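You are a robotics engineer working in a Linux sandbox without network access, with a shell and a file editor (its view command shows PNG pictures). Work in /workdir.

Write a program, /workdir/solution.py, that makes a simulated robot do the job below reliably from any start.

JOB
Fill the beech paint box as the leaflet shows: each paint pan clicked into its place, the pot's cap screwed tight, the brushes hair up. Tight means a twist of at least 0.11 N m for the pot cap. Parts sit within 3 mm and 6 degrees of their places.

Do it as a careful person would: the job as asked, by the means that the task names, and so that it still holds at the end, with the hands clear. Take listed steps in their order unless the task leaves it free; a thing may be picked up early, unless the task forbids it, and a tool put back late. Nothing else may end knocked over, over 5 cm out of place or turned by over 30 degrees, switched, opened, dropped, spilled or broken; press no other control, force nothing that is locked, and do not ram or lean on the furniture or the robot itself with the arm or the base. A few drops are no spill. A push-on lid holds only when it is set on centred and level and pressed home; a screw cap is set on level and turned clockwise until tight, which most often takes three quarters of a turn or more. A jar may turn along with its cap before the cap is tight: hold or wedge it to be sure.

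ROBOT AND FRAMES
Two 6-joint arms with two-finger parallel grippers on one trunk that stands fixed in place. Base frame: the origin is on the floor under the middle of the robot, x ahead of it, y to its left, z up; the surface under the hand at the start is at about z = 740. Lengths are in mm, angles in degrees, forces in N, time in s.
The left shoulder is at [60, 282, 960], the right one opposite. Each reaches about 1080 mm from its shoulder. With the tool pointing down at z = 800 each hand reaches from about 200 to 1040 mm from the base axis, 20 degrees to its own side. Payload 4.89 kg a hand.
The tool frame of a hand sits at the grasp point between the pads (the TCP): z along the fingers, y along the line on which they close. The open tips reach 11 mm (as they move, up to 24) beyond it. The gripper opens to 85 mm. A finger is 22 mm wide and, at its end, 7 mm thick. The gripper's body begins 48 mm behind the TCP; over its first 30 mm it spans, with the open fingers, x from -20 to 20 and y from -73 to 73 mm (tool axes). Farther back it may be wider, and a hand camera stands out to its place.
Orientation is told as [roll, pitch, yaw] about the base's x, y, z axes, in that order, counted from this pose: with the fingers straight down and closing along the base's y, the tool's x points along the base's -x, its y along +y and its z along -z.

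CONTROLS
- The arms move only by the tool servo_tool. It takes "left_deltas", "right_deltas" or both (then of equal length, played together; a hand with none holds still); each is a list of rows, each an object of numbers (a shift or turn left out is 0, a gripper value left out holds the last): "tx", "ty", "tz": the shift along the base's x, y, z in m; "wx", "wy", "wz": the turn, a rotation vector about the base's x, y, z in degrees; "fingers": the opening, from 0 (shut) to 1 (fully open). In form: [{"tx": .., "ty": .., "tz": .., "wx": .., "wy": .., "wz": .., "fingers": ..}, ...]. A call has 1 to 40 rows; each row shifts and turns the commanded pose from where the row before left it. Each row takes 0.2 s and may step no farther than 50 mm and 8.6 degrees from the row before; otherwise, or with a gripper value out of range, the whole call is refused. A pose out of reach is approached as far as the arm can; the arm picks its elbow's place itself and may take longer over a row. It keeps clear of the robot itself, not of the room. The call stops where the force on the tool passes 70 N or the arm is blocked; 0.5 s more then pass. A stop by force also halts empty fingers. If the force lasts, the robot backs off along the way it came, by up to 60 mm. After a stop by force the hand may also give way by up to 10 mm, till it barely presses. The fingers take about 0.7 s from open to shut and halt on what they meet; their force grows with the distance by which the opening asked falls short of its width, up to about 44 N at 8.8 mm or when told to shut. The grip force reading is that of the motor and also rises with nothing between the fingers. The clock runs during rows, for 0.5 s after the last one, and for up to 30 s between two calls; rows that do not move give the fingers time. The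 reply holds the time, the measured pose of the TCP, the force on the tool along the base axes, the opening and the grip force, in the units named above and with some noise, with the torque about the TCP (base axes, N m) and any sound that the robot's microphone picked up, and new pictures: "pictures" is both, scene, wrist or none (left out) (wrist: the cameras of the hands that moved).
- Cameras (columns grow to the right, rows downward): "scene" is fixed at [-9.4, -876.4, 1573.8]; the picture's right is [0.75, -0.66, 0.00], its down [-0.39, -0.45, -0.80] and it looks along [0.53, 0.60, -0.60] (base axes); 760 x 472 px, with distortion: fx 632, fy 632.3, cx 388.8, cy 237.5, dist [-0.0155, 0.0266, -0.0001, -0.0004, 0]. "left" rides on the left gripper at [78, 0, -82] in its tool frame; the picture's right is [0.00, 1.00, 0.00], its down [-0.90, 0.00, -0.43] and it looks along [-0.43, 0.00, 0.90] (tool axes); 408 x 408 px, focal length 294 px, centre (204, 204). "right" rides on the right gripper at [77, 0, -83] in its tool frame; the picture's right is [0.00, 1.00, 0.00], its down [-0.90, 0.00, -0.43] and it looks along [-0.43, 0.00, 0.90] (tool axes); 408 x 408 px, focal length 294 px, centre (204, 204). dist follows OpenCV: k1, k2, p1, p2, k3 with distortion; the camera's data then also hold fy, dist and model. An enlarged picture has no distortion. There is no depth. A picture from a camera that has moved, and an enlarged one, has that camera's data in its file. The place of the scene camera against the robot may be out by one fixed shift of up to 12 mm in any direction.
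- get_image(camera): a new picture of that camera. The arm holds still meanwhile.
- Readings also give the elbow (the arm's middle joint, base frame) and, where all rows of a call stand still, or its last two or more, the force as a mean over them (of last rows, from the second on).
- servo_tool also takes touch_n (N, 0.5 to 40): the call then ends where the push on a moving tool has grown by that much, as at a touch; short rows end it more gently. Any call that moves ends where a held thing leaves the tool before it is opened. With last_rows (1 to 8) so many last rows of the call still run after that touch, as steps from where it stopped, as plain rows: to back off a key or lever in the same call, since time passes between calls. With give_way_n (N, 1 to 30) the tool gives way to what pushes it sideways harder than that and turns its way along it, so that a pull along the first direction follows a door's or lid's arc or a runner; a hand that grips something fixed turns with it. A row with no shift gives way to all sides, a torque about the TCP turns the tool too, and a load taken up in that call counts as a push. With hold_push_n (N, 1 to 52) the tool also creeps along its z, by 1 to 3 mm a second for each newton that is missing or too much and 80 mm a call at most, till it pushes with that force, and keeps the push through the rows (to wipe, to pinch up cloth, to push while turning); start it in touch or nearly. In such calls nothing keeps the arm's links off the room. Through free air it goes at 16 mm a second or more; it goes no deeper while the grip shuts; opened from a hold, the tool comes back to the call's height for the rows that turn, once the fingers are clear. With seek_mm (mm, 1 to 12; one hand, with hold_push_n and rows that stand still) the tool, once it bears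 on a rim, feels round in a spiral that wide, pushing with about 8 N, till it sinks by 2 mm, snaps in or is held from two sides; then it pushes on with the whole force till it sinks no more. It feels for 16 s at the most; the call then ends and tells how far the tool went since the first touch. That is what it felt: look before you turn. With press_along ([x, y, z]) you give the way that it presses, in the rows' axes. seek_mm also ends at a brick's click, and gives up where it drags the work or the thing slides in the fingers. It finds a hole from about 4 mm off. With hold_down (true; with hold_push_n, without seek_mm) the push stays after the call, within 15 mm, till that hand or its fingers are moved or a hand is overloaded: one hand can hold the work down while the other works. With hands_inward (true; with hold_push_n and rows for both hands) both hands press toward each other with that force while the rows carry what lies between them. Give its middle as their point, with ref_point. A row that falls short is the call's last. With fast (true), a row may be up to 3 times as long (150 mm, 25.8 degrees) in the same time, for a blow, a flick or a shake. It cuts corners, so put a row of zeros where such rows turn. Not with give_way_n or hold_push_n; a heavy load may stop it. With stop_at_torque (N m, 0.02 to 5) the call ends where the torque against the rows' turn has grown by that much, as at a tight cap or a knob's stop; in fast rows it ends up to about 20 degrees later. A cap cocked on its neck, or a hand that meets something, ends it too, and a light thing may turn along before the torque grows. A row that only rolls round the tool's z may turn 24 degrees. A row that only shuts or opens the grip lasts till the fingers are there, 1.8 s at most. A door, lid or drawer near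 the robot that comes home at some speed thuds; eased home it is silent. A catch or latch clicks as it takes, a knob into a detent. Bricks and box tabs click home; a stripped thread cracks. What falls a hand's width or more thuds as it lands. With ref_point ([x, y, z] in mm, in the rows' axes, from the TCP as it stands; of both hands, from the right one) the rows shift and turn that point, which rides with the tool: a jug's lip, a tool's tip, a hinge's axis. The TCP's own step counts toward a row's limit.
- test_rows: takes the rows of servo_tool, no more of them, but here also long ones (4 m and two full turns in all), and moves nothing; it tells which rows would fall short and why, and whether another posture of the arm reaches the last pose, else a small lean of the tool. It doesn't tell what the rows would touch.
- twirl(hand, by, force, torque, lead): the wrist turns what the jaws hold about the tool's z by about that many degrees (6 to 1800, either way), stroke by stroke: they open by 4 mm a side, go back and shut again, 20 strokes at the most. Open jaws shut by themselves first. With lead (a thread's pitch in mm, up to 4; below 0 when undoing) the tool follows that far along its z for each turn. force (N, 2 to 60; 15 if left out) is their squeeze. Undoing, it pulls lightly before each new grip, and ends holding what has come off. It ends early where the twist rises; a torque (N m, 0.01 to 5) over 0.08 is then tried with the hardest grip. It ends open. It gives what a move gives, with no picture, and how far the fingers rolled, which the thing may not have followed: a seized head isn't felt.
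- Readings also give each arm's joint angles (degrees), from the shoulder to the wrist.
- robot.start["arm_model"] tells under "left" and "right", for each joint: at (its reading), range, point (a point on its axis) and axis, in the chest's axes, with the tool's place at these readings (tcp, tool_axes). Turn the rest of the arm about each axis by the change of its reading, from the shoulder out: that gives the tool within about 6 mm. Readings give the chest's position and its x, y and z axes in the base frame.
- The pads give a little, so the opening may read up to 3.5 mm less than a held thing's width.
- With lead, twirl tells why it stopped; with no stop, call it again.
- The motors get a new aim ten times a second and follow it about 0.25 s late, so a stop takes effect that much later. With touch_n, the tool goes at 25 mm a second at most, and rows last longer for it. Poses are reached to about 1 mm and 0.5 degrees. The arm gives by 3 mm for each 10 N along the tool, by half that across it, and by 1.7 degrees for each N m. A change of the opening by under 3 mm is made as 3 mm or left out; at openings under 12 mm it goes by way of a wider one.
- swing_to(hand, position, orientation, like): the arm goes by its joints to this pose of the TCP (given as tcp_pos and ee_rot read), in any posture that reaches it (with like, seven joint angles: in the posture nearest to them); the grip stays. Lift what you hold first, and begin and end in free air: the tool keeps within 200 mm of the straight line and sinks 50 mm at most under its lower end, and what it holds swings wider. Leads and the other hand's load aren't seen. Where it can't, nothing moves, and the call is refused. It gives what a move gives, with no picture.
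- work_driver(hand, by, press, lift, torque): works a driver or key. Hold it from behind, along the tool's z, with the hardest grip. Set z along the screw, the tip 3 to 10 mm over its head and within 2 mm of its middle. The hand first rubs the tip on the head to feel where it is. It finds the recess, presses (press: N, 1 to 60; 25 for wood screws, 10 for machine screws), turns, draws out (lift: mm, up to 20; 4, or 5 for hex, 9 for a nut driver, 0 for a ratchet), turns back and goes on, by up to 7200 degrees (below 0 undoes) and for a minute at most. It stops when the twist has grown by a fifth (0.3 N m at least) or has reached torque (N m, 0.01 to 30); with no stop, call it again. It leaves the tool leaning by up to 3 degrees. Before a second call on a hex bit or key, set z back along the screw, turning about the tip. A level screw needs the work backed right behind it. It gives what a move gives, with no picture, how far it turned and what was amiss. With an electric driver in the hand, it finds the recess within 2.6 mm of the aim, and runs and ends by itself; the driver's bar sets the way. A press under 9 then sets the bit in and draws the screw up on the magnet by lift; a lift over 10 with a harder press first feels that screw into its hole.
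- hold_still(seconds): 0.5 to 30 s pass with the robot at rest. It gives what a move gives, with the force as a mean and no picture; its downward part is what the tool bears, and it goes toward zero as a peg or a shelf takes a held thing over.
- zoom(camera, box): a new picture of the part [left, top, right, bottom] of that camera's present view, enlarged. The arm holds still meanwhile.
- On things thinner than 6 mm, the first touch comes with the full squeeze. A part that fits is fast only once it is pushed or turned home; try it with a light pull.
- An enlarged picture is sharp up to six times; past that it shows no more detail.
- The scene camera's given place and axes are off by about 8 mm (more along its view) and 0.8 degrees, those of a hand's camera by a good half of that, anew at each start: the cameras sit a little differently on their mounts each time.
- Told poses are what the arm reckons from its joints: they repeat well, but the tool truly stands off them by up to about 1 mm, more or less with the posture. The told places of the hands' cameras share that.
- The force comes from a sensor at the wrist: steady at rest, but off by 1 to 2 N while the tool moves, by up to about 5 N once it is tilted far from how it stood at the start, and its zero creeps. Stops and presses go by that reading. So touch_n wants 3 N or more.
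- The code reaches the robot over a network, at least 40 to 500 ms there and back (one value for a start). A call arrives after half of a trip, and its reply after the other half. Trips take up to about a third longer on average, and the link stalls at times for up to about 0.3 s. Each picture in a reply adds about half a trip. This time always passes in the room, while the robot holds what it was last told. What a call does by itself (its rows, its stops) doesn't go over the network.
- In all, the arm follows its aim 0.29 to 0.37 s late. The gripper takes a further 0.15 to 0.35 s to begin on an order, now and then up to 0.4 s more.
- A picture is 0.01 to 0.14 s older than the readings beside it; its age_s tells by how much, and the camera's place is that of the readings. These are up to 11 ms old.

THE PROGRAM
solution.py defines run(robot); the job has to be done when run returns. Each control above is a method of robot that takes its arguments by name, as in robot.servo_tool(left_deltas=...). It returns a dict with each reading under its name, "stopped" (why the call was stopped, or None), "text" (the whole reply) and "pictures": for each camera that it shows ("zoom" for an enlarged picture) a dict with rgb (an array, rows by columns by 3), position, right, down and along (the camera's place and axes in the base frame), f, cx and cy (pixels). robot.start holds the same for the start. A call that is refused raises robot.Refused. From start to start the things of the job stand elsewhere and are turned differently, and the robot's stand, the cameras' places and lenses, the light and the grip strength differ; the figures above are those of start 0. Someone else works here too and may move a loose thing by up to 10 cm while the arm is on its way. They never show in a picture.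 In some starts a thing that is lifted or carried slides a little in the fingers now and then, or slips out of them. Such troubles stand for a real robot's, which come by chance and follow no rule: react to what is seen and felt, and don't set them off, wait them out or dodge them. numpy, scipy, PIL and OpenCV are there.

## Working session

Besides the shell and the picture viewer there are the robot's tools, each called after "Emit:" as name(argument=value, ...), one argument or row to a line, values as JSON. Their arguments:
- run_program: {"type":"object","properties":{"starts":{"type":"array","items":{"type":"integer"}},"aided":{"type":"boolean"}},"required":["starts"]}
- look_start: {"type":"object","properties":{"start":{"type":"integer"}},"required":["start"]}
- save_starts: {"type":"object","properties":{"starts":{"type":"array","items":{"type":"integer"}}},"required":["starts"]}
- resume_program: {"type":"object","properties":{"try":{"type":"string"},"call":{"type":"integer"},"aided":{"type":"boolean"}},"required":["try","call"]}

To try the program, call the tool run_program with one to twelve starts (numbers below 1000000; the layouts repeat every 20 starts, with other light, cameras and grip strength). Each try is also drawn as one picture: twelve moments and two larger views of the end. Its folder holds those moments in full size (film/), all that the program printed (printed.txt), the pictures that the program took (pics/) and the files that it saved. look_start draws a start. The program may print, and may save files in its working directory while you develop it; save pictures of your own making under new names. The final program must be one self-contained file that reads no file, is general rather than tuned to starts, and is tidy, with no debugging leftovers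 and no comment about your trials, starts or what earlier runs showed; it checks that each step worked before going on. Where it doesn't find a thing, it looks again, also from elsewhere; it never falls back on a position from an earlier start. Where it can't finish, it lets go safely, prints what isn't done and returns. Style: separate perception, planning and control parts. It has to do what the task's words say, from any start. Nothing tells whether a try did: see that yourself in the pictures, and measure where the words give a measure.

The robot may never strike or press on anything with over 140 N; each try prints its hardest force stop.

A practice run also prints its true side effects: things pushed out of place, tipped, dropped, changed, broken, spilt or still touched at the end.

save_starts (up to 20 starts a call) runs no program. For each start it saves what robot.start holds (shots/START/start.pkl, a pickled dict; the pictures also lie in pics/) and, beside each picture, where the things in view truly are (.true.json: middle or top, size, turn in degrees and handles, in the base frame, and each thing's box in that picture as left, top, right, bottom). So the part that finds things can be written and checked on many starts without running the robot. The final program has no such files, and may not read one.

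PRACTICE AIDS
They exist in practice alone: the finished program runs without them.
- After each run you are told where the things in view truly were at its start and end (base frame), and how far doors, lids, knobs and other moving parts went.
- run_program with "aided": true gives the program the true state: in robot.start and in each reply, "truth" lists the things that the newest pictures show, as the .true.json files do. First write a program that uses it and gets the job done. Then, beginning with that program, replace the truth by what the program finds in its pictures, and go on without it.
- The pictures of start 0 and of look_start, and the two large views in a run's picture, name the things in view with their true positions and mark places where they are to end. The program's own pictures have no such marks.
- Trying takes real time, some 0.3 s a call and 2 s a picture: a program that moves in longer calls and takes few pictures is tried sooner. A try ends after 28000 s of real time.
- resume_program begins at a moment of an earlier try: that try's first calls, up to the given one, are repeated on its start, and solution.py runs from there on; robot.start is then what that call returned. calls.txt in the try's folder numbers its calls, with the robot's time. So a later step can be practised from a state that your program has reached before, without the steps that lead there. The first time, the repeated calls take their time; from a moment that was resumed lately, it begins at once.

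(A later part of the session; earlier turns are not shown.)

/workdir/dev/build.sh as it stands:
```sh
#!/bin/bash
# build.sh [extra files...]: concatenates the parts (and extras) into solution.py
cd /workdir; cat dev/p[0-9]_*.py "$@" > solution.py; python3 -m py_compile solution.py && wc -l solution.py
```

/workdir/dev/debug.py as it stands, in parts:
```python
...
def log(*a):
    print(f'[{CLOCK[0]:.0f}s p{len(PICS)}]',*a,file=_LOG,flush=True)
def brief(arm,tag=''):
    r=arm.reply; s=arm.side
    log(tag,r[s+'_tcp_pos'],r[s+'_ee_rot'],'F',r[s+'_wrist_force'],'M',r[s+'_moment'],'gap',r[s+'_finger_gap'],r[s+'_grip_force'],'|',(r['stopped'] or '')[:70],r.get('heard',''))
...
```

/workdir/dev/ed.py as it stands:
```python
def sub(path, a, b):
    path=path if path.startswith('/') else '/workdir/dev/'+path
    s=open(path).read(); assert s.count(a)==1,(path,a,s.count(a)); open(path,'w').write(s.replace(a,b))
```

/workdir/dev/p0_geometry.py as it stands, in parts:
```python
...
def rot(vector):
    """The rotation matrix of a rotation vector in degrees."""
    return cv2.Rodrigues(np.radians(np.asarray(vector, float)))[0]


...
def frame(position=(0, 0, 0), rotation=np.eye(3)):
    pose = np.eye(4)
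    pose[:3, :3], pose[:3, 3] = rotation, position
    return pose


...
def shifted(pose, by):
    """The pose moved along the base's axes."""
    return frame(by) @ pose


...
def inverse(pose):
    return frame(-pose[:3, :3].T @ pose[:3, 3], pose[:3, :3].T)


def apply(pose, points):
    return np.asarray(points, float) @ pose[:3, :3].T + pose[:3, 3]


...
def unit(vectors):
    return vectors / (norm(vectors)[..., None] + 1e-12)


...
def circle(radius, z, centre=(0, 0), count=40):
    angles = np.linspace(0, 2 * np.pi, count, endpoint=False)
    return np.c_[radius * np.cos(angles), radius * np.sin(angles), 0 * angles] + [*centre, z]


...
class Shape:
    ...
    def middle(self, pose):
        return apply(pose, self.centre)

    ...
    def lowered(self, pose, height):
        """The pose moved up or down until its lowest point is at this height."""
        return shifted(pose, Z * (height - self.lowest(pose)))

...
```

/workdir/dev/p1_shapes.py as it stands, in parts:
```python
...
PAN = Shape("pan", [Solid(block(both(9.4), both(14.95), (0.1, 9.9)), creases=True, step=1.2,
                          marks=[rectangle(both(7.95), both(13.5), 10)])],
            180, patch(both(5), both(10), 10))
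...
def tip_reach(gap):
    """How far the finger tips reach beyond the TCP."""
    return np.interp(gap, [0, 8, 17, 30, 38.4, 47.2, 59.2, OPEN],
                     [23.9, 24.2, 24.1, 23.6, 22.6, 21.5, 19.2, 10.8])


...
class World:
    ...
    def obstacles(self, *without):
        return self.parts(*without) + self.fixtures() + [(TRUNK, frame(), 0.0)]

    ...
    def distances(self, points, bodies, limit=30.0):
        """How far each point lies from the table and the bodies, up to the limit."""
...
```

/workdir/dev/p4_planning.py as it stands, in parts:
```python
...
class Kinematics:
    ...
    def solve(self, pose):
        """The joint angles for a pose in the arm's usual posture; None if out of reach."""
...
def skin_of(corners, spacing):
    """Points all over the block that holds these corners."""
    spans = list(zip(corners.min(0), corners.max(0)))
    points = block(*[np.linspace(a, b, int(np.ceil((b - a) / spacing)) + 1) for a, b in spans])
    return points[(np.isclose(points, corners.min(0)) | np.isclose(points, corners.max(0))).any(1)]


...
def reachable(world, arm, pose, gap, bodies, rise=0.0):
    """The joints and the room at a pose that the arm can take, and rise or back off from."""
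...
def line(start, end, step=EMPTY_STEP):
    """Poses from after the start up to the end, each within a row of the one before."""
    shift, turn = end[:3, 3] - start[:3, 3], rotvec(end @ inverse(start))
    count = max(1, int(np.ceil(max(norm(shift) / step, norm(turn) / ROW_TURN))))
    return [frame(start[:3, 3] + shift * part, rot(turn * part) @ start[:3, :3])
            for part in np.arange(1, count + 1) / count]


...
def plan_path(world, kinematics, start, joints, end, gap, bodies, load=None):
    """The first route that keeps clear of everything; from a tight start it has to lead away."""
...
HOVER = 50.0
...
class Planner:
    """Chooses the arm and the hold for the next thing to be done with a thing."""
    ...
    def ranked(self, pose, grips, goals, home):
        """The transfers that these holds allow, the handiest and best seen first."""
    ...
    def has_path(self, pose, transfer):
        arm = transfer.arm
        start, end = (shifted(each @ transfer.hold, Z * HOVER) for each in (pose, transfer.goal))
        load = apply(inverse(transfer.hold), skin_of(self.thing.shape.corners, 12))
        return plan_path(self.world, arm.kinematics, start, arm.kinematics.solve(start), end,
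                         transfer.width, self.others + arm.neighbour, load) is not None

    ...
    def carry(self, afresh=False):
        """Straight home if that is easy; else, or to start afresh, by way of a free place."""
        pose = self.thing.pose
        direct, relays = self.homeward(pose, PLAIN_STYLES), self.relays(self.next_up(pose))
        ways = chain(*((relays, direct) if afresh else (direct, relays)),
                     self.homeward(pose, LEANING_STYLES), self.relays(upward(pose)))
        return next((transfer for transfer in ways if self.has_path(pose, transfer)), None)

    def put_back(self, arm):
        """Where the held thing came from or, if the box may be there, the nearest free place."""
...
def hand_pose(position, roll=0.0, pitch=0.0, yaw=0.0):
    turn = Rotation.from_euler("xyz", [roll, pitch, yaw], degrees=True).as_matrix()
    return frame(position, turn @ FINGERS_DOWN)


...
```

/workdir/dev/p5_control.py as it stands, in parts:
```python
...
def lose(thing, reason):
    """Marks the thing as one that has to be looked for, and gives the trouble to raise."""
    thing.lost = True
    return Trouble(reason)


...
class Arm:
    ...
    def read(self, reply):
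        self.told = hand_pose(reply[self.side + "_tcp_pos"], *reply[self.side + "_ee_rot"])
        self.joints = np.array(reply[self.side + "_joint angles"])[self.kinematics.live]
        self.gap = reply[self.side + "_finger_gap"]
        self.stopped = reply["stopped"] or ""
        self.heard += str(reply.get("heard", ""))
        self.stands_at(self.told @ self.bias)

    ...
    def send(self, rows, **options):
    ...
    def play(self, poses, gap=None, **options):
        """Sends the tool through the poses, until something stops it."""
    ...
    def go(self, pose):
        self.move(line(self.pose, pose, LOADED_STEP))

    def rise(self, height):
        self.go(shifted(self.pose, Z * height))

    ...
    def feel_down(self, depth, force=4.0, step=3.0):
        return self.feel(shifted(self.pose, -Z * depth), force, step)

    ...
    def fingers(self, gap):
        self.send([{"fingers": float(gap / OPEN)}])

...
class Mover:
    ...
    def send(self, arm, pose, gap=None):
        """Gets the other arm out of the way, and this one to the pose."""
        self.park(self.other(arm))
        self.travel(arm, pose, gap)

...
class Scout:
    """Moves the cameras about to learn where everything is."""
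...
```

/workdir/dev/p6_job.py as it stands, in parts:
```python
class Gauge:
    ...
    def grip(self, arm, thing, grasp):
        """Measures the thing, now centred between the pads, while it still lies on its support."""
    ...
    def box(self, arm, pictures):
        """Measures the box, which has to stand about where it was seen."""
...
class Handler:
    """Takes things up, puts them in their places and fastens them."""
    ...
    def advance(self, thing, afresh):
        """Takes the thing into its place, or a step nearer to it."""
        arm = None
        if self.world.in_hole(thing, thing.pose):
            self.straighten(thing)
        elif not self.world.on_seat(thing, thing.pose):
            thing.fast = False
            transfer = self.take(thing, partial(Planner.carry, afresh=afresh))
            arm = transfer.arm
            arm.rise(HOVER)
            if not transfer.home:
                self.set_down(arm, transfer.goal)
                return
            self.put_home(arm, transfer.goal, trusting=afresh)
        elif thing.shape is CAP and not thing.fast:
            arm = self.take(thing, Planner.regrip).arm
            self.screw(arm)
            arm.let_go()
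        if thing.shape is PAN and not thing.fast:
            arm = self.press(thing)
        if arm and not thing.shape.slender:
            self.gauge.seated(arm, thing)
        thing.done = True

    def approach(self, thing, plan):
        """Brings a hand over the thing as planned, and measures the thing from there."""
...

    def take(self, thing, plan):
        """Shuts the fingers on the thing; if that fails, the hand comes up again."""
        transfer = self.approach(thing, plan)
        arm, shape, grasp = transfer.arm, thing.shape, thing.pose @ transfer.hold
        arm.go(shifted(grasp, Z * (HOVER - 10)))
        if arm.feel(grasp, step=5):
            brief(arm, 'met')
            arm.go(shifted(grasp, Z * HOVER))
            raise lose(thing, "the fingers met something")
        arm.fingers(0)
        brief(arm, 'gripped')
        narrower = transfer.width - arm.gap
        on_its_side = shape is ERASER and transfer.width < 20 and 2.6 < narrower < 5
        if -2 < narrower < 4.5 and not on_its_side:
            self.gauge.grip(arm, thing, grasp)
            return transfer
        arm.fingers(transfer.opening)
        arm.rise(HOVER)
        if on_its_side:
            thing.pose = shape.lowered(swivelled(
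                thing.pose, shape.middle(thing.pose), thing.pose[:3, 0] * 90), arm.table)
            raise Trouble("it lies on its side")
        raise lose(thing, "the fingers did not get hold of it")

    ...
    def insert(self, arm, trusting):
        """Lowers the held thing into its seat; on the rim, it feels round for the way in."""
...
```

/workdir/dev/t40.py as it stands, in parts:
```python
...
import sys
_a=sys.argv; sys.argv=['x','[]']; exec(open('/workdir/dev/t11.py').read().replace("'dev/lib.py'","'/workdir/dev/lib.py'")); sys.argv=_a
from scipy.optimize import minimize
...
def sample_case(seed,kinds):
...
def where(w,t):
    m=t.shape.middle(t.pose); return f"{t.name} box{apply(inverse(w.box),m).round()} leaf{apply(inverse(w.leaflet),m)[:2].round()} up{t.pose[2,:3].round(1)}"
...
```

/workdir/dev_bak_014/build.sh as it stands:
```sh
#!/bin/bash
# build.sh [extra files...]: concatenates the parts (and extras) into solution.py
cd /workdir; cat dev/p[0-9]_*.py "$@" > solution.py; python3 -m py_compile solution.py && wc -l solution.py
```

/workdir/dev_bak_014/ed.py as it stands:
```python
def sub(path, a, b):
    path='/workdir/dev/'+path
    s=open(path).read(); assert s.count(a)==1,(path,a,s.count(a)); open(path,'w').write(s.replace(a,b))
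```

```bash
cd /workdir; for r in runs/01[4-6]_start*; do echo "== $r"; awk '/checkpoint.* cap/{f=1} /checkpoint.*brush/{f=0} f' $r/log.txt | grep -E "miss|touch|firmer|sought|stroke|seated" | cut -c1-150 | sed 's/| stopped in row/|/' | head -9; done; grep -hE "firmer|sought" runs/01[5-6]_start*/log.txt | wc -l
```

```text
== runs/014_start0
[944s p249] miss [ 0.36  0.14 11.8   0.12  0.15 -0.  ]
[947s p249] touch at 5.6 [633.4, 82.4, 816.9] [0.0, -0.3, 160.7] F [0.1, 0.0, 2.1] M [0.0, 0.01, 0.01] gap 34.4 43.4 | 5 (right hand): 
[960s p249] stroke 50 j6 170 h 3.0 [633.6, 83.1, 814.3] [-0.2, -0.2, -139.0] F [-1.4, -0.6, 4.7] M [-0.02, 0.0, 0.05] gap 34.4 43.4 |  
[990s p249] stroke 56 j6 170 h 0.1 [633.5, 83.3, 811.9] [0.1, -0.1, -139.0] F [-1.3, -0.9, 4.3] M [0.02, 0.03, 0.06] gap 33.9 44.2 |  
[1011s p249] stroke 56 j6 -92 h -0.7 [632.7, 81.5, 811.4] [-0.2, -0.2, 123.2] F [1.0, 0.6, 1.3] M [0.01, 0.01, -0.01] gap 33.9 44.2 | 1
[1018s p250] seated 0.86 168 0.68 [ 0.39  0.5   0.15  1.9  -2.19 -0.01]
== runs/014_start1
[779s p233] miss [ 0.39 -0.62 11.47  0.   -0.01  0.  ]
[782s p235] miss [-0.33  0.31 12.51 -0.02 -0.01 -0.  ]
[784s p235] touch at 9.3 [720.3, -145.4, 822.6] [0.2, 9.0, -69.1] F [-0.6, 0.7, 0.7] M [-0.09, -0.1, -0.01] gap 34.3 28.7 | 3 (right ha
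[787s p237] miss [ 0.58 -0.58 11.61  0.01 -0.01  0.  ]
[790s p239] miss [-0.16  0.35 11.91 -0.01  0.01  0.  ]
[792s p239] touch at 8.9 [720.5, -145.3, 822.5] [0.2, 9.0, -69.1] F [-0.2, 0.6, 1.3] M [-0.1, -0.02, 0.0] gap 34.3 28.7 | 3 (right hand
[795s p241] miss [ 0.13  0.3  12.37 -0.01 -0.02 -0.  ]
[798s p241] touch at 6.0 [720.8, -145.2, 819.1] [0.2, 9.0, -69.1] F [-0.1, 0.6, 1.0] M [-0.05, -0.05, -0.01] gap 34.3 28.5 | 4 (right h
[802s p241] stroke 15 j6 170 h 5.1 [716.3, -143.2, 818.2] [0.0, 9.1, -158.8] F [-3.0, -0.8, 7.0] M [-0.03, -0.04, 0.0] gap 34.3 28.7 |  
== runs/014_start2
[659s p200] miss [-0.16 -0.35 11.56 -0.1   0.17  0.  ]
[662s p200] touch at 5.1 [514.5, -3.1, 816.5] [0.1, -0.2, 67.7] F [0.0, 0.0, 0.2] M [0.02, -0.01, -0.03] gap 34.4 36.4 | 4 (right hand)
[670s p200] stroke 34 j6 166 h 3.8 [514.8, -1.6, 815.2] [0.3, -0.3, -136.0] F [-1.3, -1.1, 6.9] M [0.06, 0.01, 0.0] gap 34.4 37.1 |  
[700s p200] stroke 56 j6 166 h 1.0 [514.9, -1.0, 812.2] [0.3, -0.2, -136.2] F [0.7, -2.2, 6.4] M [0.05, 0.0, -0.01] gap 34.4 36.7 |  
[724s p200] stroke 56 j6 -3 h -0.2 [514.8, -2.1, 810.9] [0.1, -0.3, 32.8] F [0.2, -0.4, -0.5] M [0.05, 0.02, -0.03] gap 34.4 36.4 | 29 
[732s p201] seated 0.84 166 0.97 [ 0.82  0.12  0.02  0.15  0.08 -0.07]
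== runs/014_start3
[1178s p360] missed [418.0, -371.6, 821.3] [0.0, 0.1, -176.3] F [-0.6, 0.0, 0.1] M [-0.03, -0.13, -0.04] gap 45.2 0.0 |  
[1179s p360] missed [418.1, -371.1, 824.9] [0.1, 0.1, -176.1] F [-0.7, -0.3, 0.1] M [0.01, -0.13, -0.01] gap 45.2 0.2 |  
[1180s p360] missed [418.1, -371.1, 824.7] [0.1, 0.1, -176.1] F [-0.5, -1.0, 0.0] M [0.1, -0.1, -0.02] gap 45.2 0.1 |  
[1181s p360] missed [418.2, -371.1, 824.8] [0.1, 0.1, -176.1] F [-0.4, -0.4, 0.2] M [0.01, -0.08, -0.01] gap 45.2 0.0 |  
[1182s p360] missed [418.1, -371.1, 824.8] [0.1, 0.1, -176.1] F [-0.6, -0.6, 0.2] M [0.04, -0.11, -0.01] gap 45.2 0.0 |  
[1183s p360] missed [418.1, -371.1, 824.8] [0.1, 0.1, -176.1] F [-1.1, -0.5, 0.1] M [0.02, -0.17, 0.0] gap 45.2 0.1 |  
[1184s p360] missed [418.2, -371.1, 824.8] [0.1, 0.1, -176.1] F [-0.2, -0.6, 0.3] M [0.03, -0.05, -0.02] gap 45.2 0.0 |  
[1185s p360] missed [418.2, -371.1, 824.8] [0.1, 0.1, -176.1] F [-0.3, -0.4, 0.0] M [0.01, -0.08, -0.02] gap 45.2 0.0 |  
[1186s p360] missed [418.1, -371.1, 824.8] [0.1, 0.1, -176.1] F [-0.4, -0.4, 0.0] M [0.01, -0.1, -0.01] gap 45.2 0.1 |  
== runs/015_start0
[902s p236] miss [-0.24 -0.03 13.43 -0.07  0.05  0.  ]
[904s p236] touch at 9.1 [632.7, 83.1, 820.7] [0.0, -0.1, -58.9] F [0.5, -0.1, 1.7] M [0.03, 0.09, 0.03] gap 33.9 43.6 | 4 (right hand)
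[922s p236] sought 5.3 [632.7, 81.0, 816.9] [0.3, 0.8, -58.9] F [1.6, 6.3, 8.2] M [0.17, 0.02, 0.05] gap 33.9 43.6 |  
[926s p236] stroke 13 j6 168 h 4.7 [632.3, 80.0, 816.3] [-0.9, 0.5, -136.9] F [-1.2, 3.5, 4.4] M [0.14, 0.11, 0.06] gap 33.9 43.9 |  
[957s p236] stroke 56 j6 168 h 1.7 [632.4, 79.0, 813.9] [-0.4, 0.5, -136.9] F [-1.1, 1.7, 6.6] M [-0.05, -0.04, 0.03] gap 34.4 44.0 |  
[987s p236] stroke 56 j6 129 h -0.7 [633.5, 80.3, 811.8] [0.0, 0.4, -98.1] F [0.1, 1.2, 2.6] M [0.04, -0.03, -0.17] gap 33.9 44.3 | 11 
[989s p236] stroke 14 j6 133 h -0.8 [633.5, 80.8, 811.7] [0.1, 0.2, -101.7] F [-0.5, -0.6, 1.8] M [0.0, -0.02, 0.0] gap 33.9 44.1 | 5 (
[992s p237] seated 0.76 167 [-0.99 -0.05  0.05  0.03  0.01 -0.  ] [0.99 0.05 0.03]
== runs/015_start3
[592s p214] miss [ 0.34  0.2  12.96 -0.25  0.11  0.  ]
[595s p214] touch at 5.8 [621.2, -51.1, 817.3] [-0.3, -0.3, 79.8] F [-0.6, 0.2, 1.6] M [-0.03, -0.13, 0.03] gap 34.4 34.4 | 5 (right ha
[603s p214] stroke 38 j6 170 h 3.8 [622.0, -51.9, 815.3] [-0.3, -0.4, -147.9] F [-2.8, 1.0, 5.4] M [0.02, 0.05, 0.03] gap 34.4 34.3 |  
[631s p214] stroke 56 j6 170 h 1.1 [622.5, -51.6, 812.5] [0.0, -0.1, -148.0] F [-2.6, 2.8, 7.0] M [-0.23, 0.08, 0.03] gap 34.4 33.7 |  
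[652s p214] stroke 56 j6 -25 h 0.2 [620.3, -50.2, 811.1] [-0.4, -0.5, 46.7] F [2.2, -1.2, 1.2] M [0.0, -0.03, -0.13] gap 34.4 33.3 | 25
[656s p214] stroke 14 j6 -15 h -0.0 [620.7, -49.6, 810.9] [-0.2, -0.3, 36.6] F [0.4, -0.4, 2.0] M [0.02, 0.01, 0.01] gap 34.4 33.9 | 8 
[658s p215] seated 0.78 167 [ 0.95  1.33  0.07 -0.04 -0.07  0.05] [1.63 0.07 0.09]
== runs/016_start10
[655s p241] miss [ 0.32  0.41 13.37  0.26 -0.43  0.  ]
[657s p243] miss [-0.9  -0.36 13.08  0.27 -0.42  0.  ]
[659s p245] miss [ 0.48  0.48 13.03  0.31 -0.44  0.  ]
[661s p245] touch at 9.5 [0.7  0.53] [718.5, -105.7, 820.9] [0.5, -0.6, 47.1] F [0.2, 1.5, 0.5] M [-0.19, 0.02, 0.02] gap 34.3 40.9 | 3
[663s p245] firmer 5.8 [718.6, -105.9, 817.2] [0.4, -0.6, 47.1] F [-0.3, 0.4, 1.3] M [-0.17, -0.12, 0.0] gap 34.3 40.8 | 5 (right hand)
[670s p245] stroke 33 j6 166 h 3.8 [720.1, -104.6, 815.2] [0.0, -0.6, -150.6] F [-2.9, 1.7, 5.8] M [0.08, 0.09, 0.03] gap 34.3 40.3 |  
[698s p245] stroke 56 j6 166 h 1.0 [720.9, -104.7, 812.1] [0.1, -0.4, -150.7] F [-1.4, 0.7, 6.0] M [-0.11, 0.11, 0.03] gap 34.0 41.0 |  
[721s p245] stroke 56 j6 7 h -0.3 [718.8, -103.9, 811.1] [-0.3, -0.4, 8.6] F [1.0, -1.4, 0.4] M [-0.01, -0.11, -0.18] gap 34.0 40.4 | 3
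[724s p245] stroke 14 j6 14 h -0.5 [718.7, -104.0, 811.0] [0.0, -0.5, 1.5] F [-0.3, -1.3, 1.4] M [0.0, -0.14, -0.01] gap 34.0 40.9 | 6 
== runs/016_start11
== runs/016_start12
[627s p205] miss [ 0.94 -0.24 12.97 -0.18 -0.12 -0.  ]
[629s p207] miss [-0.5  -0.29 13.18 -0.15 -0.11 -0.  ]
[632s p209] miss [-0.37  1.01 12.63 -0.15  0.03  0.  ]
[634s p209] touch at 9.9 [-0.44  0.93] [528.7, 34.6, 821.1] [0.1, 0.0, 163.5] F [-0.4, -0.1, 1.7] M [0.03, -0.04, 0.02] gap 33.9 34.8 |
[636s p209] firmer 9.9 [528.9, 34.6, 821.1] [0.1, 0.0, 163.5] F [-0.1, -0.2, 2.2] M [0.03, 0.0, 0.0] gap 33.9 34.2 | 3 (right hand): th
[653s p209] sought 6.0 [530.9, 31.9, 817.2] [0.3, -0.6, 162.6] F [2.6, 3.4, 6.3] M [0.11, -0.12, 0.03] gap 33.9 34.0 |  
[665s p209] stroke 50 j6 169 h 3.6 [529.9, 32.4, 814.8] [0.5, -0.7, -136.3] F [-0.2, 0.4, 5.6] M [0.01, 0.1, 0.03] gap 33.9 34.8 |  
[694s p209] stroke 56 j6 169 h 0.6 [530.3, 32.7, 812.4] [1.0, -0.7, -136.2] F [-1.8, -0.6, 6.9] M [-0.12, -0.13, 0.03] gap 34.3 34.2 |  
[714s p209] stroke 56 j6 -92 h 0.2 [529.5, 33.0, 811.9] [0.5, -0.9, 124.2] F [0.0, 0.3, 1.5] M [0.03, 0.02, -0.02] gap 33.9 34.3 | 14 (
== runs/016_start13
[607s p207] miss [ 0.14 -0.51 12.82 -0.09 -0.04 -0.  ]
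[610s p209] miss [-0.59  0.04 12.93 -0.07 -0.07 -0.  ]
[612s p211] miss [ 0.58  0.03 12.94 -0.11 -0.02 -0.  ]
[614s p211] touch at 8.9 [ 0.63 -0.18] [724.0, -143.9, 821.6] [-0.1, -0.2, 11.7] F [-0.2, 0.4, 0.8] M [-0.04, -0.06, -0.01] gap 34.5 35.3 | stopped in
[616s p211] firmer 5.5 [724.1, -143.8, 818.2] [-0.1, -0.3, 11.7] F [-0.3, 0.1, 0.8] M [0.05, -0.06, -0.02] gap 34.5 35.3 | 5 (right han
[623s p211] stroke 28 j6 168 h 4.0 [724.8, -144.2, 816.7] [0.0, 0.1, -155.9] F [2.4, 0.7, 5.2] M [-0.14, -0.16, 0.0] gap 34.5 34.6 |  
[652s p211] stroke 56 j6 168 h 1.2 [724.5, -143.9, 813.8] [-0.4, -0.1, -156.3] F [-0.6, 0.5, 5.2] M [0.09, 0.02, -0.02] gap 33.9 35.4 |  
[677s p211] stroke 56 j6 40 h -0.6 [725.3, -144.4, 811.9] [-0.2, -0.1, -28.4] F [-0.3, 0.0, 0.1] M [-0.05, -0.08, -0.03] gap 33.9 35.8 | stopped in ro
[679s p211] stroke 14 j6 46 h -0.6 [725.6, -143.8, 811.9] [-0.2, -0.2, -33.6] F [-0.7, -0.4, 0.5] M [0.01, -0.06, -0.02] gap 33.9 35.8 | stopped in ro
== runs/016_start14
[1249s p350] miss [-0.15 -0.16 13.45 -0.14  0.02  0.  ]
[1252s p350] touch at 9.8 [-0.18  0.11] [746.6, -73.0, 820.0] [0.0, 0.1, 37.4] F [0.1, -0.7, 0.7] M [0.09, 0.05, 0.02] gap 33.8 38.1 | 
[1254s p350] firmer 9.3 [746.8, -72.7, 819.5] [0.0, 0.1, 37.4] F [0.4, -0.4, -0.2] M [0.05, 0.06, 0.01] gap 33.8 37.9 | 4 (right hand):
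[1272s p350] sought 6.1 [746.2, -72.9, 816.4] [-0.2, -0.3, 36.6] F [3.5, -1.3, 6.5] M [0.1, -0.1, 0.03] gap 33.8 38.3 |  
[1279s p350] stroke 31 j6 165 h 4.6 [743.7, -72.5, 814.8] [0.3, 0.1, -148.3] F [1.5, -3.1, 7.0] M [-0.27, -0.01, 0.04] gap 33.8 38.8 |  
[1309s p350] stroke 56 j6 165 h 1.9 [742.6, -71.5, 812.0] [0.0, 0.3, -148.2] F [1.6, -3.9, 7.5] M [0.17, 0.19, 0.03] gap 33.8 38.7 |  
[1334s p350] stroke 56 j6 16 h 0.3 [746.4, -74.1, 811.3] [0.1, -0.2, 0.7] F [0.2, 0.5, 0.4] M [-0.04, 0.04, 0.01] gap 33.8 38.2 | 32 (r
[1337s p350] stroke 14 j6 24 h 0.0 [746.5, -74.0, 811.0] [-0.2, -0.2, -7.4] F [0.3, 0.7, 0.4] M [-0.04, 0.05, 0.03] gap 33.8 38.2 | 7 (
[1340s p351] seated 0.81 167 [-0.85  1.1   0.01  0.13  0.26 -0.02] [1.36 0.01 0.29]
== runs/016_start15
[692s p228] miss [-0.03  0.19 13.13  0.04 -0.1   0.  ]
[694s p228] touch at 5.4 [0.09 0.12] [772.4, -154.3, 817.0] [0.1, -0.3, -20.5] F [0.0, -0.4, 1.2] M [0.06, -0.01, -0.01] gap 34.4 39.8 | stopped in ro
[703s p228] stroke 23 j6 169 h 4.3 [772.1, -154.4, 815.9] [0.0, -0.5, -158.5] F [-1.2, -0.5, 5.5] M [-0.09, -0.15, 0.05] gap 34.4 40.0 |  
[736s p228] stroke 56 j6 169 h 1.4 [772.3, -154.2, 813.5] [0.0, -0.4, -158.5] F [-1.7, -0.9, 6.5] M [0.06, 0.12, 0.06] gap 34.4 40.0 |  
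[760s p228] stroke 56 j6 68 h -0.3 [772.2, -154.3, 811.8] [-0.2, -0.8, -57.0] F [0.7, -1.7, 1.4] M [-0.04, -0.06, -0.14] gap 34.4 39.6 | stopped in ro
[765s p228] stroke 14 j6 82 h -0.6 [772.2, -153.9, 811.5] [0.1, -0.8, -71.0] F [1.1, 0.8, 1.0] M [0.01, -0.05, 0.01] gap 34.4 39.6 | 12
[768s p229] seated 0.8 166 [ 0.26  1.06  0.01  0.05 -0.1  -0.02] [1.09 0.01 0.11]
11
```

```bash
cd /workdir; cat > dev/e.py <<'EOF'
import sys; sys.path.insert(0,'/workdir/dev')
from ed import sub
sub('p4_planning.py','''        return next((transfer for transfer in ways if self.has_path(pose, transfer)), None)

''','''        return next(chain(filter(partial(self.has_path, pose), ways), self.drags()), None)

    def drags(self):
        """Ways to draw a thing that is hemmed in toward more room, with shut fingers on its top."""
        shape, pose = self.thing.shape, self.thing.pose
        outline = apply(pose, skin_of(shape.corners, 8))
        top = outline[:, 2] = apply(pose, shape.corners)[:, 2].max()
        way = max(circle(35, 0, count=24), key=lambda way: sum(
            self.world.distances(outline + way * part, self.others).mean() for part in (0.2, 0.5, 1)))
        for ahead, lean in product((0, 6), (0, 15, 30)):
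            tip = np.r_[shape.middle(pose)[:2], top + 6] + unit(way) * ahead
            tools = [frame(tip, rot(np.cross(Z, unit(way)) * lean))
                     @ hand_pose(Z * tip_reach(0), yaw=yaw) for yaw in range(0, 360, 30)]
            yield from self.ranked(pose, [(inverse(pose) @ tool, 0) for tool in tools],
                                   [shifted(pose, way)], False)

''')
sub('p6_job.py','''            transfer = self.take(thing, partial(Planner.carry, afresh=afresh))
            arm = transfer.arm
            arm.rise(HOVER)
''','''            transfer = self.approach(thing, partial(Planner.carry, afresh=afresh))
            if not transfer.width:
                self.drag(thing, transfer)
                return
            arm = self.take(thing, transfer)
            arm.rise(HOVER)
''')
sub('p6_job.py','''            arm = self.take(thing, Planner.regrip).arm
''','''            arm = self.take(thing, self.approach(thing, Planner.regrip))
''')
sub('p6_job.py','''    def take(self, thing, plan):
        """Shuts the fingers on the thing; if that fails, the hand comes up again."""
        transfer = self.approach(thing, plan)
''','''    def drag(self, thing, transfer):
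        """Draws the thing along under the shut fingers; afterwards it has to be looked for."""
        arm, way = transfer.arm, (transfer.goal - thing.pose)[:3, 3]
        arm.feel_down(HOVER + 30, step=5)
        brief(arm, 'drag from')
        arm.play(line(arm.pose, shifted(arm.pose, way), 4), hold_push_n=3)
        brief(arm, 'drag to')
        arm.rise(HOVER)
        thing.pose, thing.lost = transfer.goal, True

    def take(self, thing, transfer):
        """Shuts the fingers on the thing; if that fails, the hand comes up again."""
''')
sub('p6_job.py','''            arm.go(shifted(grasp, Z * HOVER))
            raise lose''','''            arm.barred.append(grasp)
            arm.go(shifted(grasp, Z * HOVER))
            raise lose''')
sub('p6_job.py','''            self.gauge.grip(arm, thing, grasp)
            return transfer
''','''            self.gauge.grip(arm, thing, grasp)
            return arm
''')
EOF
python3 dev/e.py
cat > dev/t42.py <<'EOF'
import sys
_b=sys.argv; sys.argv=['x','[]','']; exec(open('/workdir/dev/t40.py').read()); sys.argv=_b
for seed in eval(sys.argv[1]):
    s,w,arms,t=sample_case(seed,sys.argv[2].split(',')); print(seed,where(w,t),solve(w,arms,t),where(w,t),flush=True)
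EOF
export OMP_NUM_THREADS=1; python3 dev/t42.py "[131,148]" pan & python3 dev/t42.py "[210,213,262,267]" eraser,dish,pot,cap,brush; wait
```

```text
bad 0 of 0
210 red brush box[-82.  81.  18.] leaf[-68.  38.] up[1.  0.  0.2] ['red:r* w0 l0/0 v448 p16 t12.5', 'red:l w9 l5/72 v84 p20 t0.5'] red brush box[-103.   60.   90.] leaf[-54.  64.] up[0. 0. 1.]
bad 0 of 0
131 green pan box[-81.  35.  35.] leaf[-364.   79.] up[-0.   1.  -0.1] ['green:l* w0 l0/0 v1224 p10 t20.4', 'green:l* w19 l41/54 v1723 p16 t1.7', 'green:l w30 l0/0 v674 p13 t0.3'] green pan box[-79. -45.  26.] leaf[-382.    2.] up[0. 0. 1.]
148 green pan box[  69. -211.    5.] leaf[-15. 145.] up[ 0. -0.  1.] ['green:l* w0 l0/0 v110 p14 t9.0', 'green:l w30 l0/0 v552 p3 t0.1'] green pan box[-79. -45.  26.] leaf[-152.  -30.] up[0. 0. 1.]
213 cap box[276.  10.  17.] leaf[-128. -148.] up[ 1. -0. -0.] ['cap:r* w0 l0/0 v6 p12 t40.0', 'cap:r* w34 l27/63 v379 p9 t7.0', 'cap:r w34 l0/0 v645 p9 t1.7'] cap box[83. 35. 50.] leaf[-106.   45.] up[0. 0. 1.]
262 green brush box[ 40. -90.  16.] leaf[-257. -128.] up[ 1.   0.  -0.2] ['green:r* w0 l0/0 v475 p12 t10.5', 'green:l w9 l38/63 v666 p13 t0.5'] green brush box[-60.  60.  88.] leaf[-338.   32.] up[0. 0. 1.]
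267 cap box[246. -67.   7.] leaf[-183. -245.] up[-0.  0. -1.] ['cap:r* w0 l15/15 v28 p16 t35.6', 'cap:r* w34 l28/28 v460 p6 t15.5', 'cap:r* w34 l45/45 v422 p11 t1.9', 'cap:r* w34 l45/45 v397 p13 t7.1', 'cap:r w34 l0/0 v582 p6 t2.2'] cap box[83. 35. 50.] leaf[-167.  -53.] up[0. 0. 1.]
```

```bash
cd /workdir; cat >> dev/debug.py <<'EOF'
def true_name(t): return {'eraser':'block eraser','dish':'mixing dish','pot':'square water pot','cap':'pot cap'}.get(t.name,t.name.replace(' pan',' paint pan').replace(' brush',' paintbrush'))
_exam=Scout.examine
def _exam2(self,thing,middle,reach):
    _exam(self,thing,middle,reach)
    for x in TRUTH[0] or []:
        if x['name']==true_name(thing): log('   true',x['centre'],'tilt',x.get('tilt'),'in box',apply(inverse(self.world.box),x['centre']).round(),'lost' if thing.lost else '')
Scout.examine=_exam2
EOF
cat > dev/exp7.py <<'EOF'

_put=Handler.put_home; DROPPED=set(); RNG=[]
def _put2(self,arm,goal,trusting):
    thing,w=arm.thing,self.world
    if not RNG: RNG.append(np.random.default_rng(int(w.box[0,3]*100)))
    rng=RNG[0]
    if thing.name not in DROPPED:
        DROPPED.add(thing.name)
        if thing.shape is not PAN or rng.uniform()<.5:
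            a,b=arm.pose,goal@inverse(arm.held); u=rng.uniform(.35,1.); big=rng.uniform()<.6 and not thing.shape.slender
            for k in range(40):
                tilt=rng.uniform(65,105) if big and k<25 else rng.uniform(0,45)
                p=a.copy(); p[:3,3]+=(b-a)[:3,3]*u; p[2,3]=w.table+(100 if tilt<45 else 115+k*1.5)
                p[:3,:3]=rot(Z*rng.uniform(-60,60))@p[:3,:3]@rot(Y*tilt*rng.choice([-1,1]))
                other=self.mover.other(arm)
                if reachable(w,arm,p,60,w.obstacles(thing)) and plan_path(w,arm.kinematics,arm.pose,arm.joints,p,arm.gap,w.obstacles(thing)+arm.neighbour,arm.load):
                    self.mover.send(arm,p); arm.thing=None; arm.fingers(min(85,arm.gap+30)); arm.send([{}]*3)
                    thing.pose=thing.shape.lowered(thing.pose,arm.table); log('DROP',thing.name,round(tilt),p[:3,3])
                    raise lose(thing,'it was let fall for practice')
    _put(self,arm,goal,trusting)
Handler.put_home=_put2
EOF
dev/build.sh dev/debug.py dev/exp7.py
```

```text
2529 solution.py
```

Emit:
run_program(
  starts=[4,5,6],
  aided=true,
)

```text
start 4: the program ran to its end; ended at 3592 s after 1623 calls; force stops 0; side effects: none; picture: runs/021_start4/film.png
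truly, at the start (base frame, mm): beech paint box middle [458.0, 16.0, 763.0], turned -16.0 degrees; red paintbrush middle [524.0, -232.0, 756.0], turned 177.0 degrees; green paintbrush middle [572.0, -231.0, 756.0], turned 1.0 degrees; mixing dish middle [440.0, -148.0, 748.0], turned 131.0 degrees; square water pot middle [425.0, -226.0, 762.0], turned 17.0 degrees; block eraser middle [529.0, -413.0, 748.0], turned -22.0 degrees; yellow paint pan middle [639.0, 433.0, 745.0], turned -120.0 degrees; orange paint pan middle [524.0, 170.0, 745.0], turned 52.0 degrees; red paint pan middle [581.0, 515.0, 745.0], turned -16.0 degrees; pink paint pan middle [680.0, 255.0, 745.0], turned 175.0 degrees; purple paint pan middle [582.0, 468.0, 745.0], turned 102.0 degrees; blue paint pan middle [579.0, 184.0, 745.0], turned -115.0 degrees; teal paint pan middle [640.0, -3.0, 745.0], turned 10.0 degrees; green paint pan middle [472.0, 225.0, 745.0], turned -134.0 degrees; beige paint pan middle [743.0, 236.0, 745.0], turned 66.0 degrees; brown paint pan middle [818.0, 263.0, 745.0], turned 121.0 degrees
truly, at the end (base frame, mm): beech paint box middle [459.0, 18.0, 763.0], turned -16.0 degrees; mixing dish middle [529.0, -39.0, 763.0], turned 139.0 degrees; square water pot middle [548.0, 29.0, 770.0], turned 164.0 degrees; block eraser middle [471.0, 76.0, 763.0], turned -16.0 degrees; yellow paint pan middle [364.0, 55.0, 766.0], turned 164.0 degrees; red paint pan middle [408.0, 43.0, 766.0], turned -16.0 degrees; pink paint pan middle [430.0, 37.0, 766.0], turned 164.0 degrees; purple paint pan middle [452.0, 31.0, 766.0], turned -15.0 degrees; blue paint pan middle [473.0, 25.0, 766.0], turned 165.0 degrees; beige paint pan middle [393.0, -10.0, 766.0], turned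 164.0 degrees; brown paint pan middle [415.0, -16.0, 766.0], turned 164.0 degrees; grey paint pan middle [437.0, -22.0, 766.0], turned 164.0 degrees; black paint pan middle [459.0, -28.0, 766.0], turned -16.0 degrees; pot cap middle [548.0, 29.0, 789.0], turned 20.0 degrees; brush rest middle [549.0, -219.0, 748.0], turned -91.0 degrees
The red pan: it was let fall for practice.
The red pan: it is not where it was.
The pink pan: it was let fall for practice.
The teal pan: it was let fall for practice.
The teal pan: it slipped out of the fingers.
The green pan: it was let fall for practice.
The beige pan: it was let fall for practice.
The black pan: it was let fall for practice.
The eraser: it was let fall for practice.
The dish: it was let fall for practice.
The pot: it was let fall for practice.
The cap: it was let fall for practice.
The cap: it does not go in.
The cap: it does not get tight.
The cap: the fingers did not get hold of it.
The cap: it is not where it was.
The cap: it does not sit in its place.
The red brush: it was let fall for practice.
The green brush: it was let fall for practice.
The paint box is filled.
cpu 633.928568136 clock 3591.8 pics 597

start 5: the program ran to its end; ended at 3180 s after 1600 calls; force stops 0; side effects: none; picture: runs/021_start5/film.png
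truly, at the start (base frame, mm): beech paint box middle [517.0, -25.0, 763.0], turned -64.0 degrees; red paintbrush middle [549.0, -299.0, 756.0], turned -162.0 degrees; green paintbrush middle [594.0, -281.0, 756.0], turned 22.0 degrees; mixing dish middle [642.0, -423.0, 748.0], turned 171.0 degrees; square water pot middle [700.0, -326.0, 762.0], turned 79.0 degrees; block eraser middle [400.0, -231.0, 748.0], turned 134.0 degrees; yellow paint pan middle [676.0, 173.0, 745.0], turned 16.0 degrees; orange paint pan middle [677.0, 70.0, 745.0], turned -83.0 degrees; red paint pan middle [790.0, 322.0, 745.0], turned -161.0 degrees; pink paint pan middle [636.0, 385.0, 745.0], turned 106.0 degrees; purple paint pan middle [365.0, 296.0, 745.0], turned -116.0 degrees; blue paint pan middle [574.0, 199.0, 745.0], turned 109.0 degrees; teal paint pan middle [499.0, 215.0, 745.0], turned 69.0 degrees; green paint pan middle [352.0, 88.0, 745.0], turned -134.0 degrees; beige paint pan middle [828.0, 218.0, 745.0], turned 156.0 degrees; brown paint pan middle [582.0, 367.0, 745.0], turned 128.0 degrees
truly, at the end (base frame, mm): beech paint box middle [495.0, 12.0, 763.0], turned -68.0 degrees; red paintbrush middle [510.0, 130.0, 829.0], turned 115.0 degrees; green paintbrush middle [527.0, 90.0, 828.0], turned 115.0 degrees; mixing dish middle [495.0, -79.0, 763.0], turned 108.0 degrees; square water pot middle [559.0, -52.0, 770.0], turned -158.0 degrees; block eraser middle [548.0, 38.0, 763.0], turned 112.0 degrees; yellow paint pan middle [466.0, 109.0, 766.0], turned -68.0 degrees; orange paint pan middle [475.0, 88.0, 766.0], turned -68.0 degrees; red paint pan middle [484.0, 67.0, 766.0], turned 112.0 degrees; pink paint pan middle [492.0, 46.0, 766.0],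 turned 113.0 degrees; purple paint pan middle [501.0, 25.0, 766.0], turned -68.0 degrees; blue paint pan middle [510.0, 4.0, 766.0], turned 112.0 degrees; teal paint pan middle [415.0, 88.0, 766.0], turned -68.0 degrees; green paint pan middle [424.0, 67.0, 766.0], turned -68.0 degrees; beige paint pan middle [433.0, 46.0, 766.0], turned 112.0 degrees; brown paint pan middle [442.0, 25.0, 766.0], turned -68.0 degrees
The yellow pan: it was let fall for practice.
The red pan: it was let fall for practice.
The pink pan: it was let fall for practice.
The teal pan: it was let fall for practice.
The brown pan: it was let fall for practice.
The grey pan: it was let fall for practice.
The eraser: it was let fall for practice.
The dish: it was let fall for practice.
The pot: it was let fall for practice.
The pot: it is not where it was.
The pot: it is not where it was.
The cap: it was let fall for practice.
The red brush: the fingers met something.
The red brush: the fingers met something.
The red brush: the fingers met something.
The red brush: the fingers met something.
The red brush: no hand can get at it.
The red brush: no hand can get at it.
The red brush: no hand can get at it.
The red brush: no hand can get at it.
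The red brush: no hand can get at it.
The green brush: it was let fall for practice.
The red brush: it was let fall for practice.
The red brush: there is no clear way for the arm.
The red brush: the fingers met something.
The paint box is filled.
cpu 1080.350515288 clock 3179.6 pics 690

start 6: the program ran to its end; ended at 4772 s after 2645 calls; force stops 0; side effects: paint pot cap on the floor; picture: runs/021_start6/film.png
truly, at the start (base frame, mm): beech paint box middle [429.0, 57.0, 763.0], turned 179.0 degrees; red paintbrush middle [524.0, -135.0, 756.0], turned 155.0 degrees; green paintbrush middle [569.0, -153.0, 756.0], turned -21.0 degrees; mixing dish middle [426.0, -257.0, 748.0], turned 99.0 degrees; square water pot middle [656.0, -21.0, 762.0], turned -23.0 degrees; block eraser middle [652.0, -253.0, 748.0], turned 25.0 degrees; yellow paint pan middle [559.0, 179.0, 745.0], turned -99.0 degrees; orange paint pan middle [436.0, 202.0, 745.0], turned -84.0 degrees; red paint pan middle [456.0, 508.0, 745.0], turned 53.0 degrees; pink paint pan middle [459.0, 338.0, 745.0], turned -24.0 degrees; purple paint pan middle [511.0, 207.0, 745.0], turned -91.0 degrees; blue paint pan middle [623.0, 462.0, 745.0], turned -144.0 degrees; teal paint pan middle [642.0, 325.0, 745.0], turned 100.0 degrees; green paint pan middle [697.0, 289.0, 745.0], turned 126.0 degrees; beige paint pan middle [798.0, 534.0, 745.0], turned 17.0 degrees; brown paint pan middle [562.0, 269.0, 745.0], turned 36.0 degrees
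truly, at the end (base frame, mm): beech paint box middle [489.0, 45.0, 763.0], turned 178.0 degrees; red paintbrush middle [591.0, -18.0, 829.0], turned 53.0 degrees; green paintbrush middle [548.0, -16.0, 828.0], turned -1.0 degrees; mixing dish middle [408.0, 83.0, 763.0], turned 179.0 degrees; square water pot middle [405.0, 14.0, 770.0], turned -2.0 degrees; block eraser middle [491.0, -14.0, 763.0], turned -2.0 degrees; yellow paint pan middle [590.0, 31.0, 766.0], turned -2.0 degrees; orange paint pan middle [567.0, 32.0, 766.0], turned -2.0 degrees; red paint pan middle [545.0, 33.0, 766.0], turned -2.0 degrees; pink paint pan middle [522.0, 33.0, 766.0], turned -2.0 degrees; purple paint pan middle [499.0, 34.0, 766.0], turned -2.0 degrees; blue paint pan middle [477.0, 35.0, 766.0], turned -2.0 degrees; teal paint pan middle [592.0, 86.0, 766.0], turned -2.0 degrees; green paint pan middle [569.0, 87.0, 766.0], turned 178.0 degrees; beige paint pan middle [547.0, 87.0, 766.0], turned -2.0 degrees; brown paint pan middle [524.0, 88.0, 766.0], turned -2.0 degrees
The yellow pan: it was let fall for practice.
The yellow pan: it slid in the fingers.
The orange pan: it was let fall for practice.
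The pink pan: it was let fall for practice.
The purple pan: it was let fall for practice.
The blue pan: it was let fall for practice.
The brown pan: it was let fall for practice.
The grey pan: it was let fall for practice.
The eraser: it was let fall for practice.
The dish: it was let fall for practice.
The pot: it was let fall for practice.
The pot: it slid in the fingers.
The cap: it was let fall for practice.
The cap: it is nowhere to be seen.
The cap: it is nowhere to be seen.
The cap: it is nowhere to be seen.
The cap: it is nowhere to be seen.
The cap: it is nowhere to be seen.
The cap: it is nowhere to be seen.
The cap: it is nowhere to be seen.
The cap: it is nowhere to be seen.
The red brush: it was let fall for practice.
The green brush: it was let fall for practice.
The green brush: the fingers did not get hold of it.
The cap: it is nowhere to be seen.
The cap: it is nowhere to be seen.
The cap: it is nowhere to be seen.
The cap: it is nowhere to be seen.
The cap: it is nowhere to be seen.
The cap: it is nowhere to be seen.
The cap: it is nowhere to be seen.
The cap: it is nowhere to be seen.
The cap: it is nowhere to be seen.
The cap: it is nowhere to be seen.
The cap: it is nowhere to be seen.
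The cap: it is nowhere to be seen.
The cap: it is nowhere to be seen.
The cap: it is nowhere to be seen.
The cap: it is nowhere to be seen.
The cap: it is nowhere to be seen.
The cap: it is nowhere to be seen.
The cap: it is nowhere to be seen.
Not done: blue pan, cap
cpu 1420.217982752 clock 4771.6 pics 1261
```

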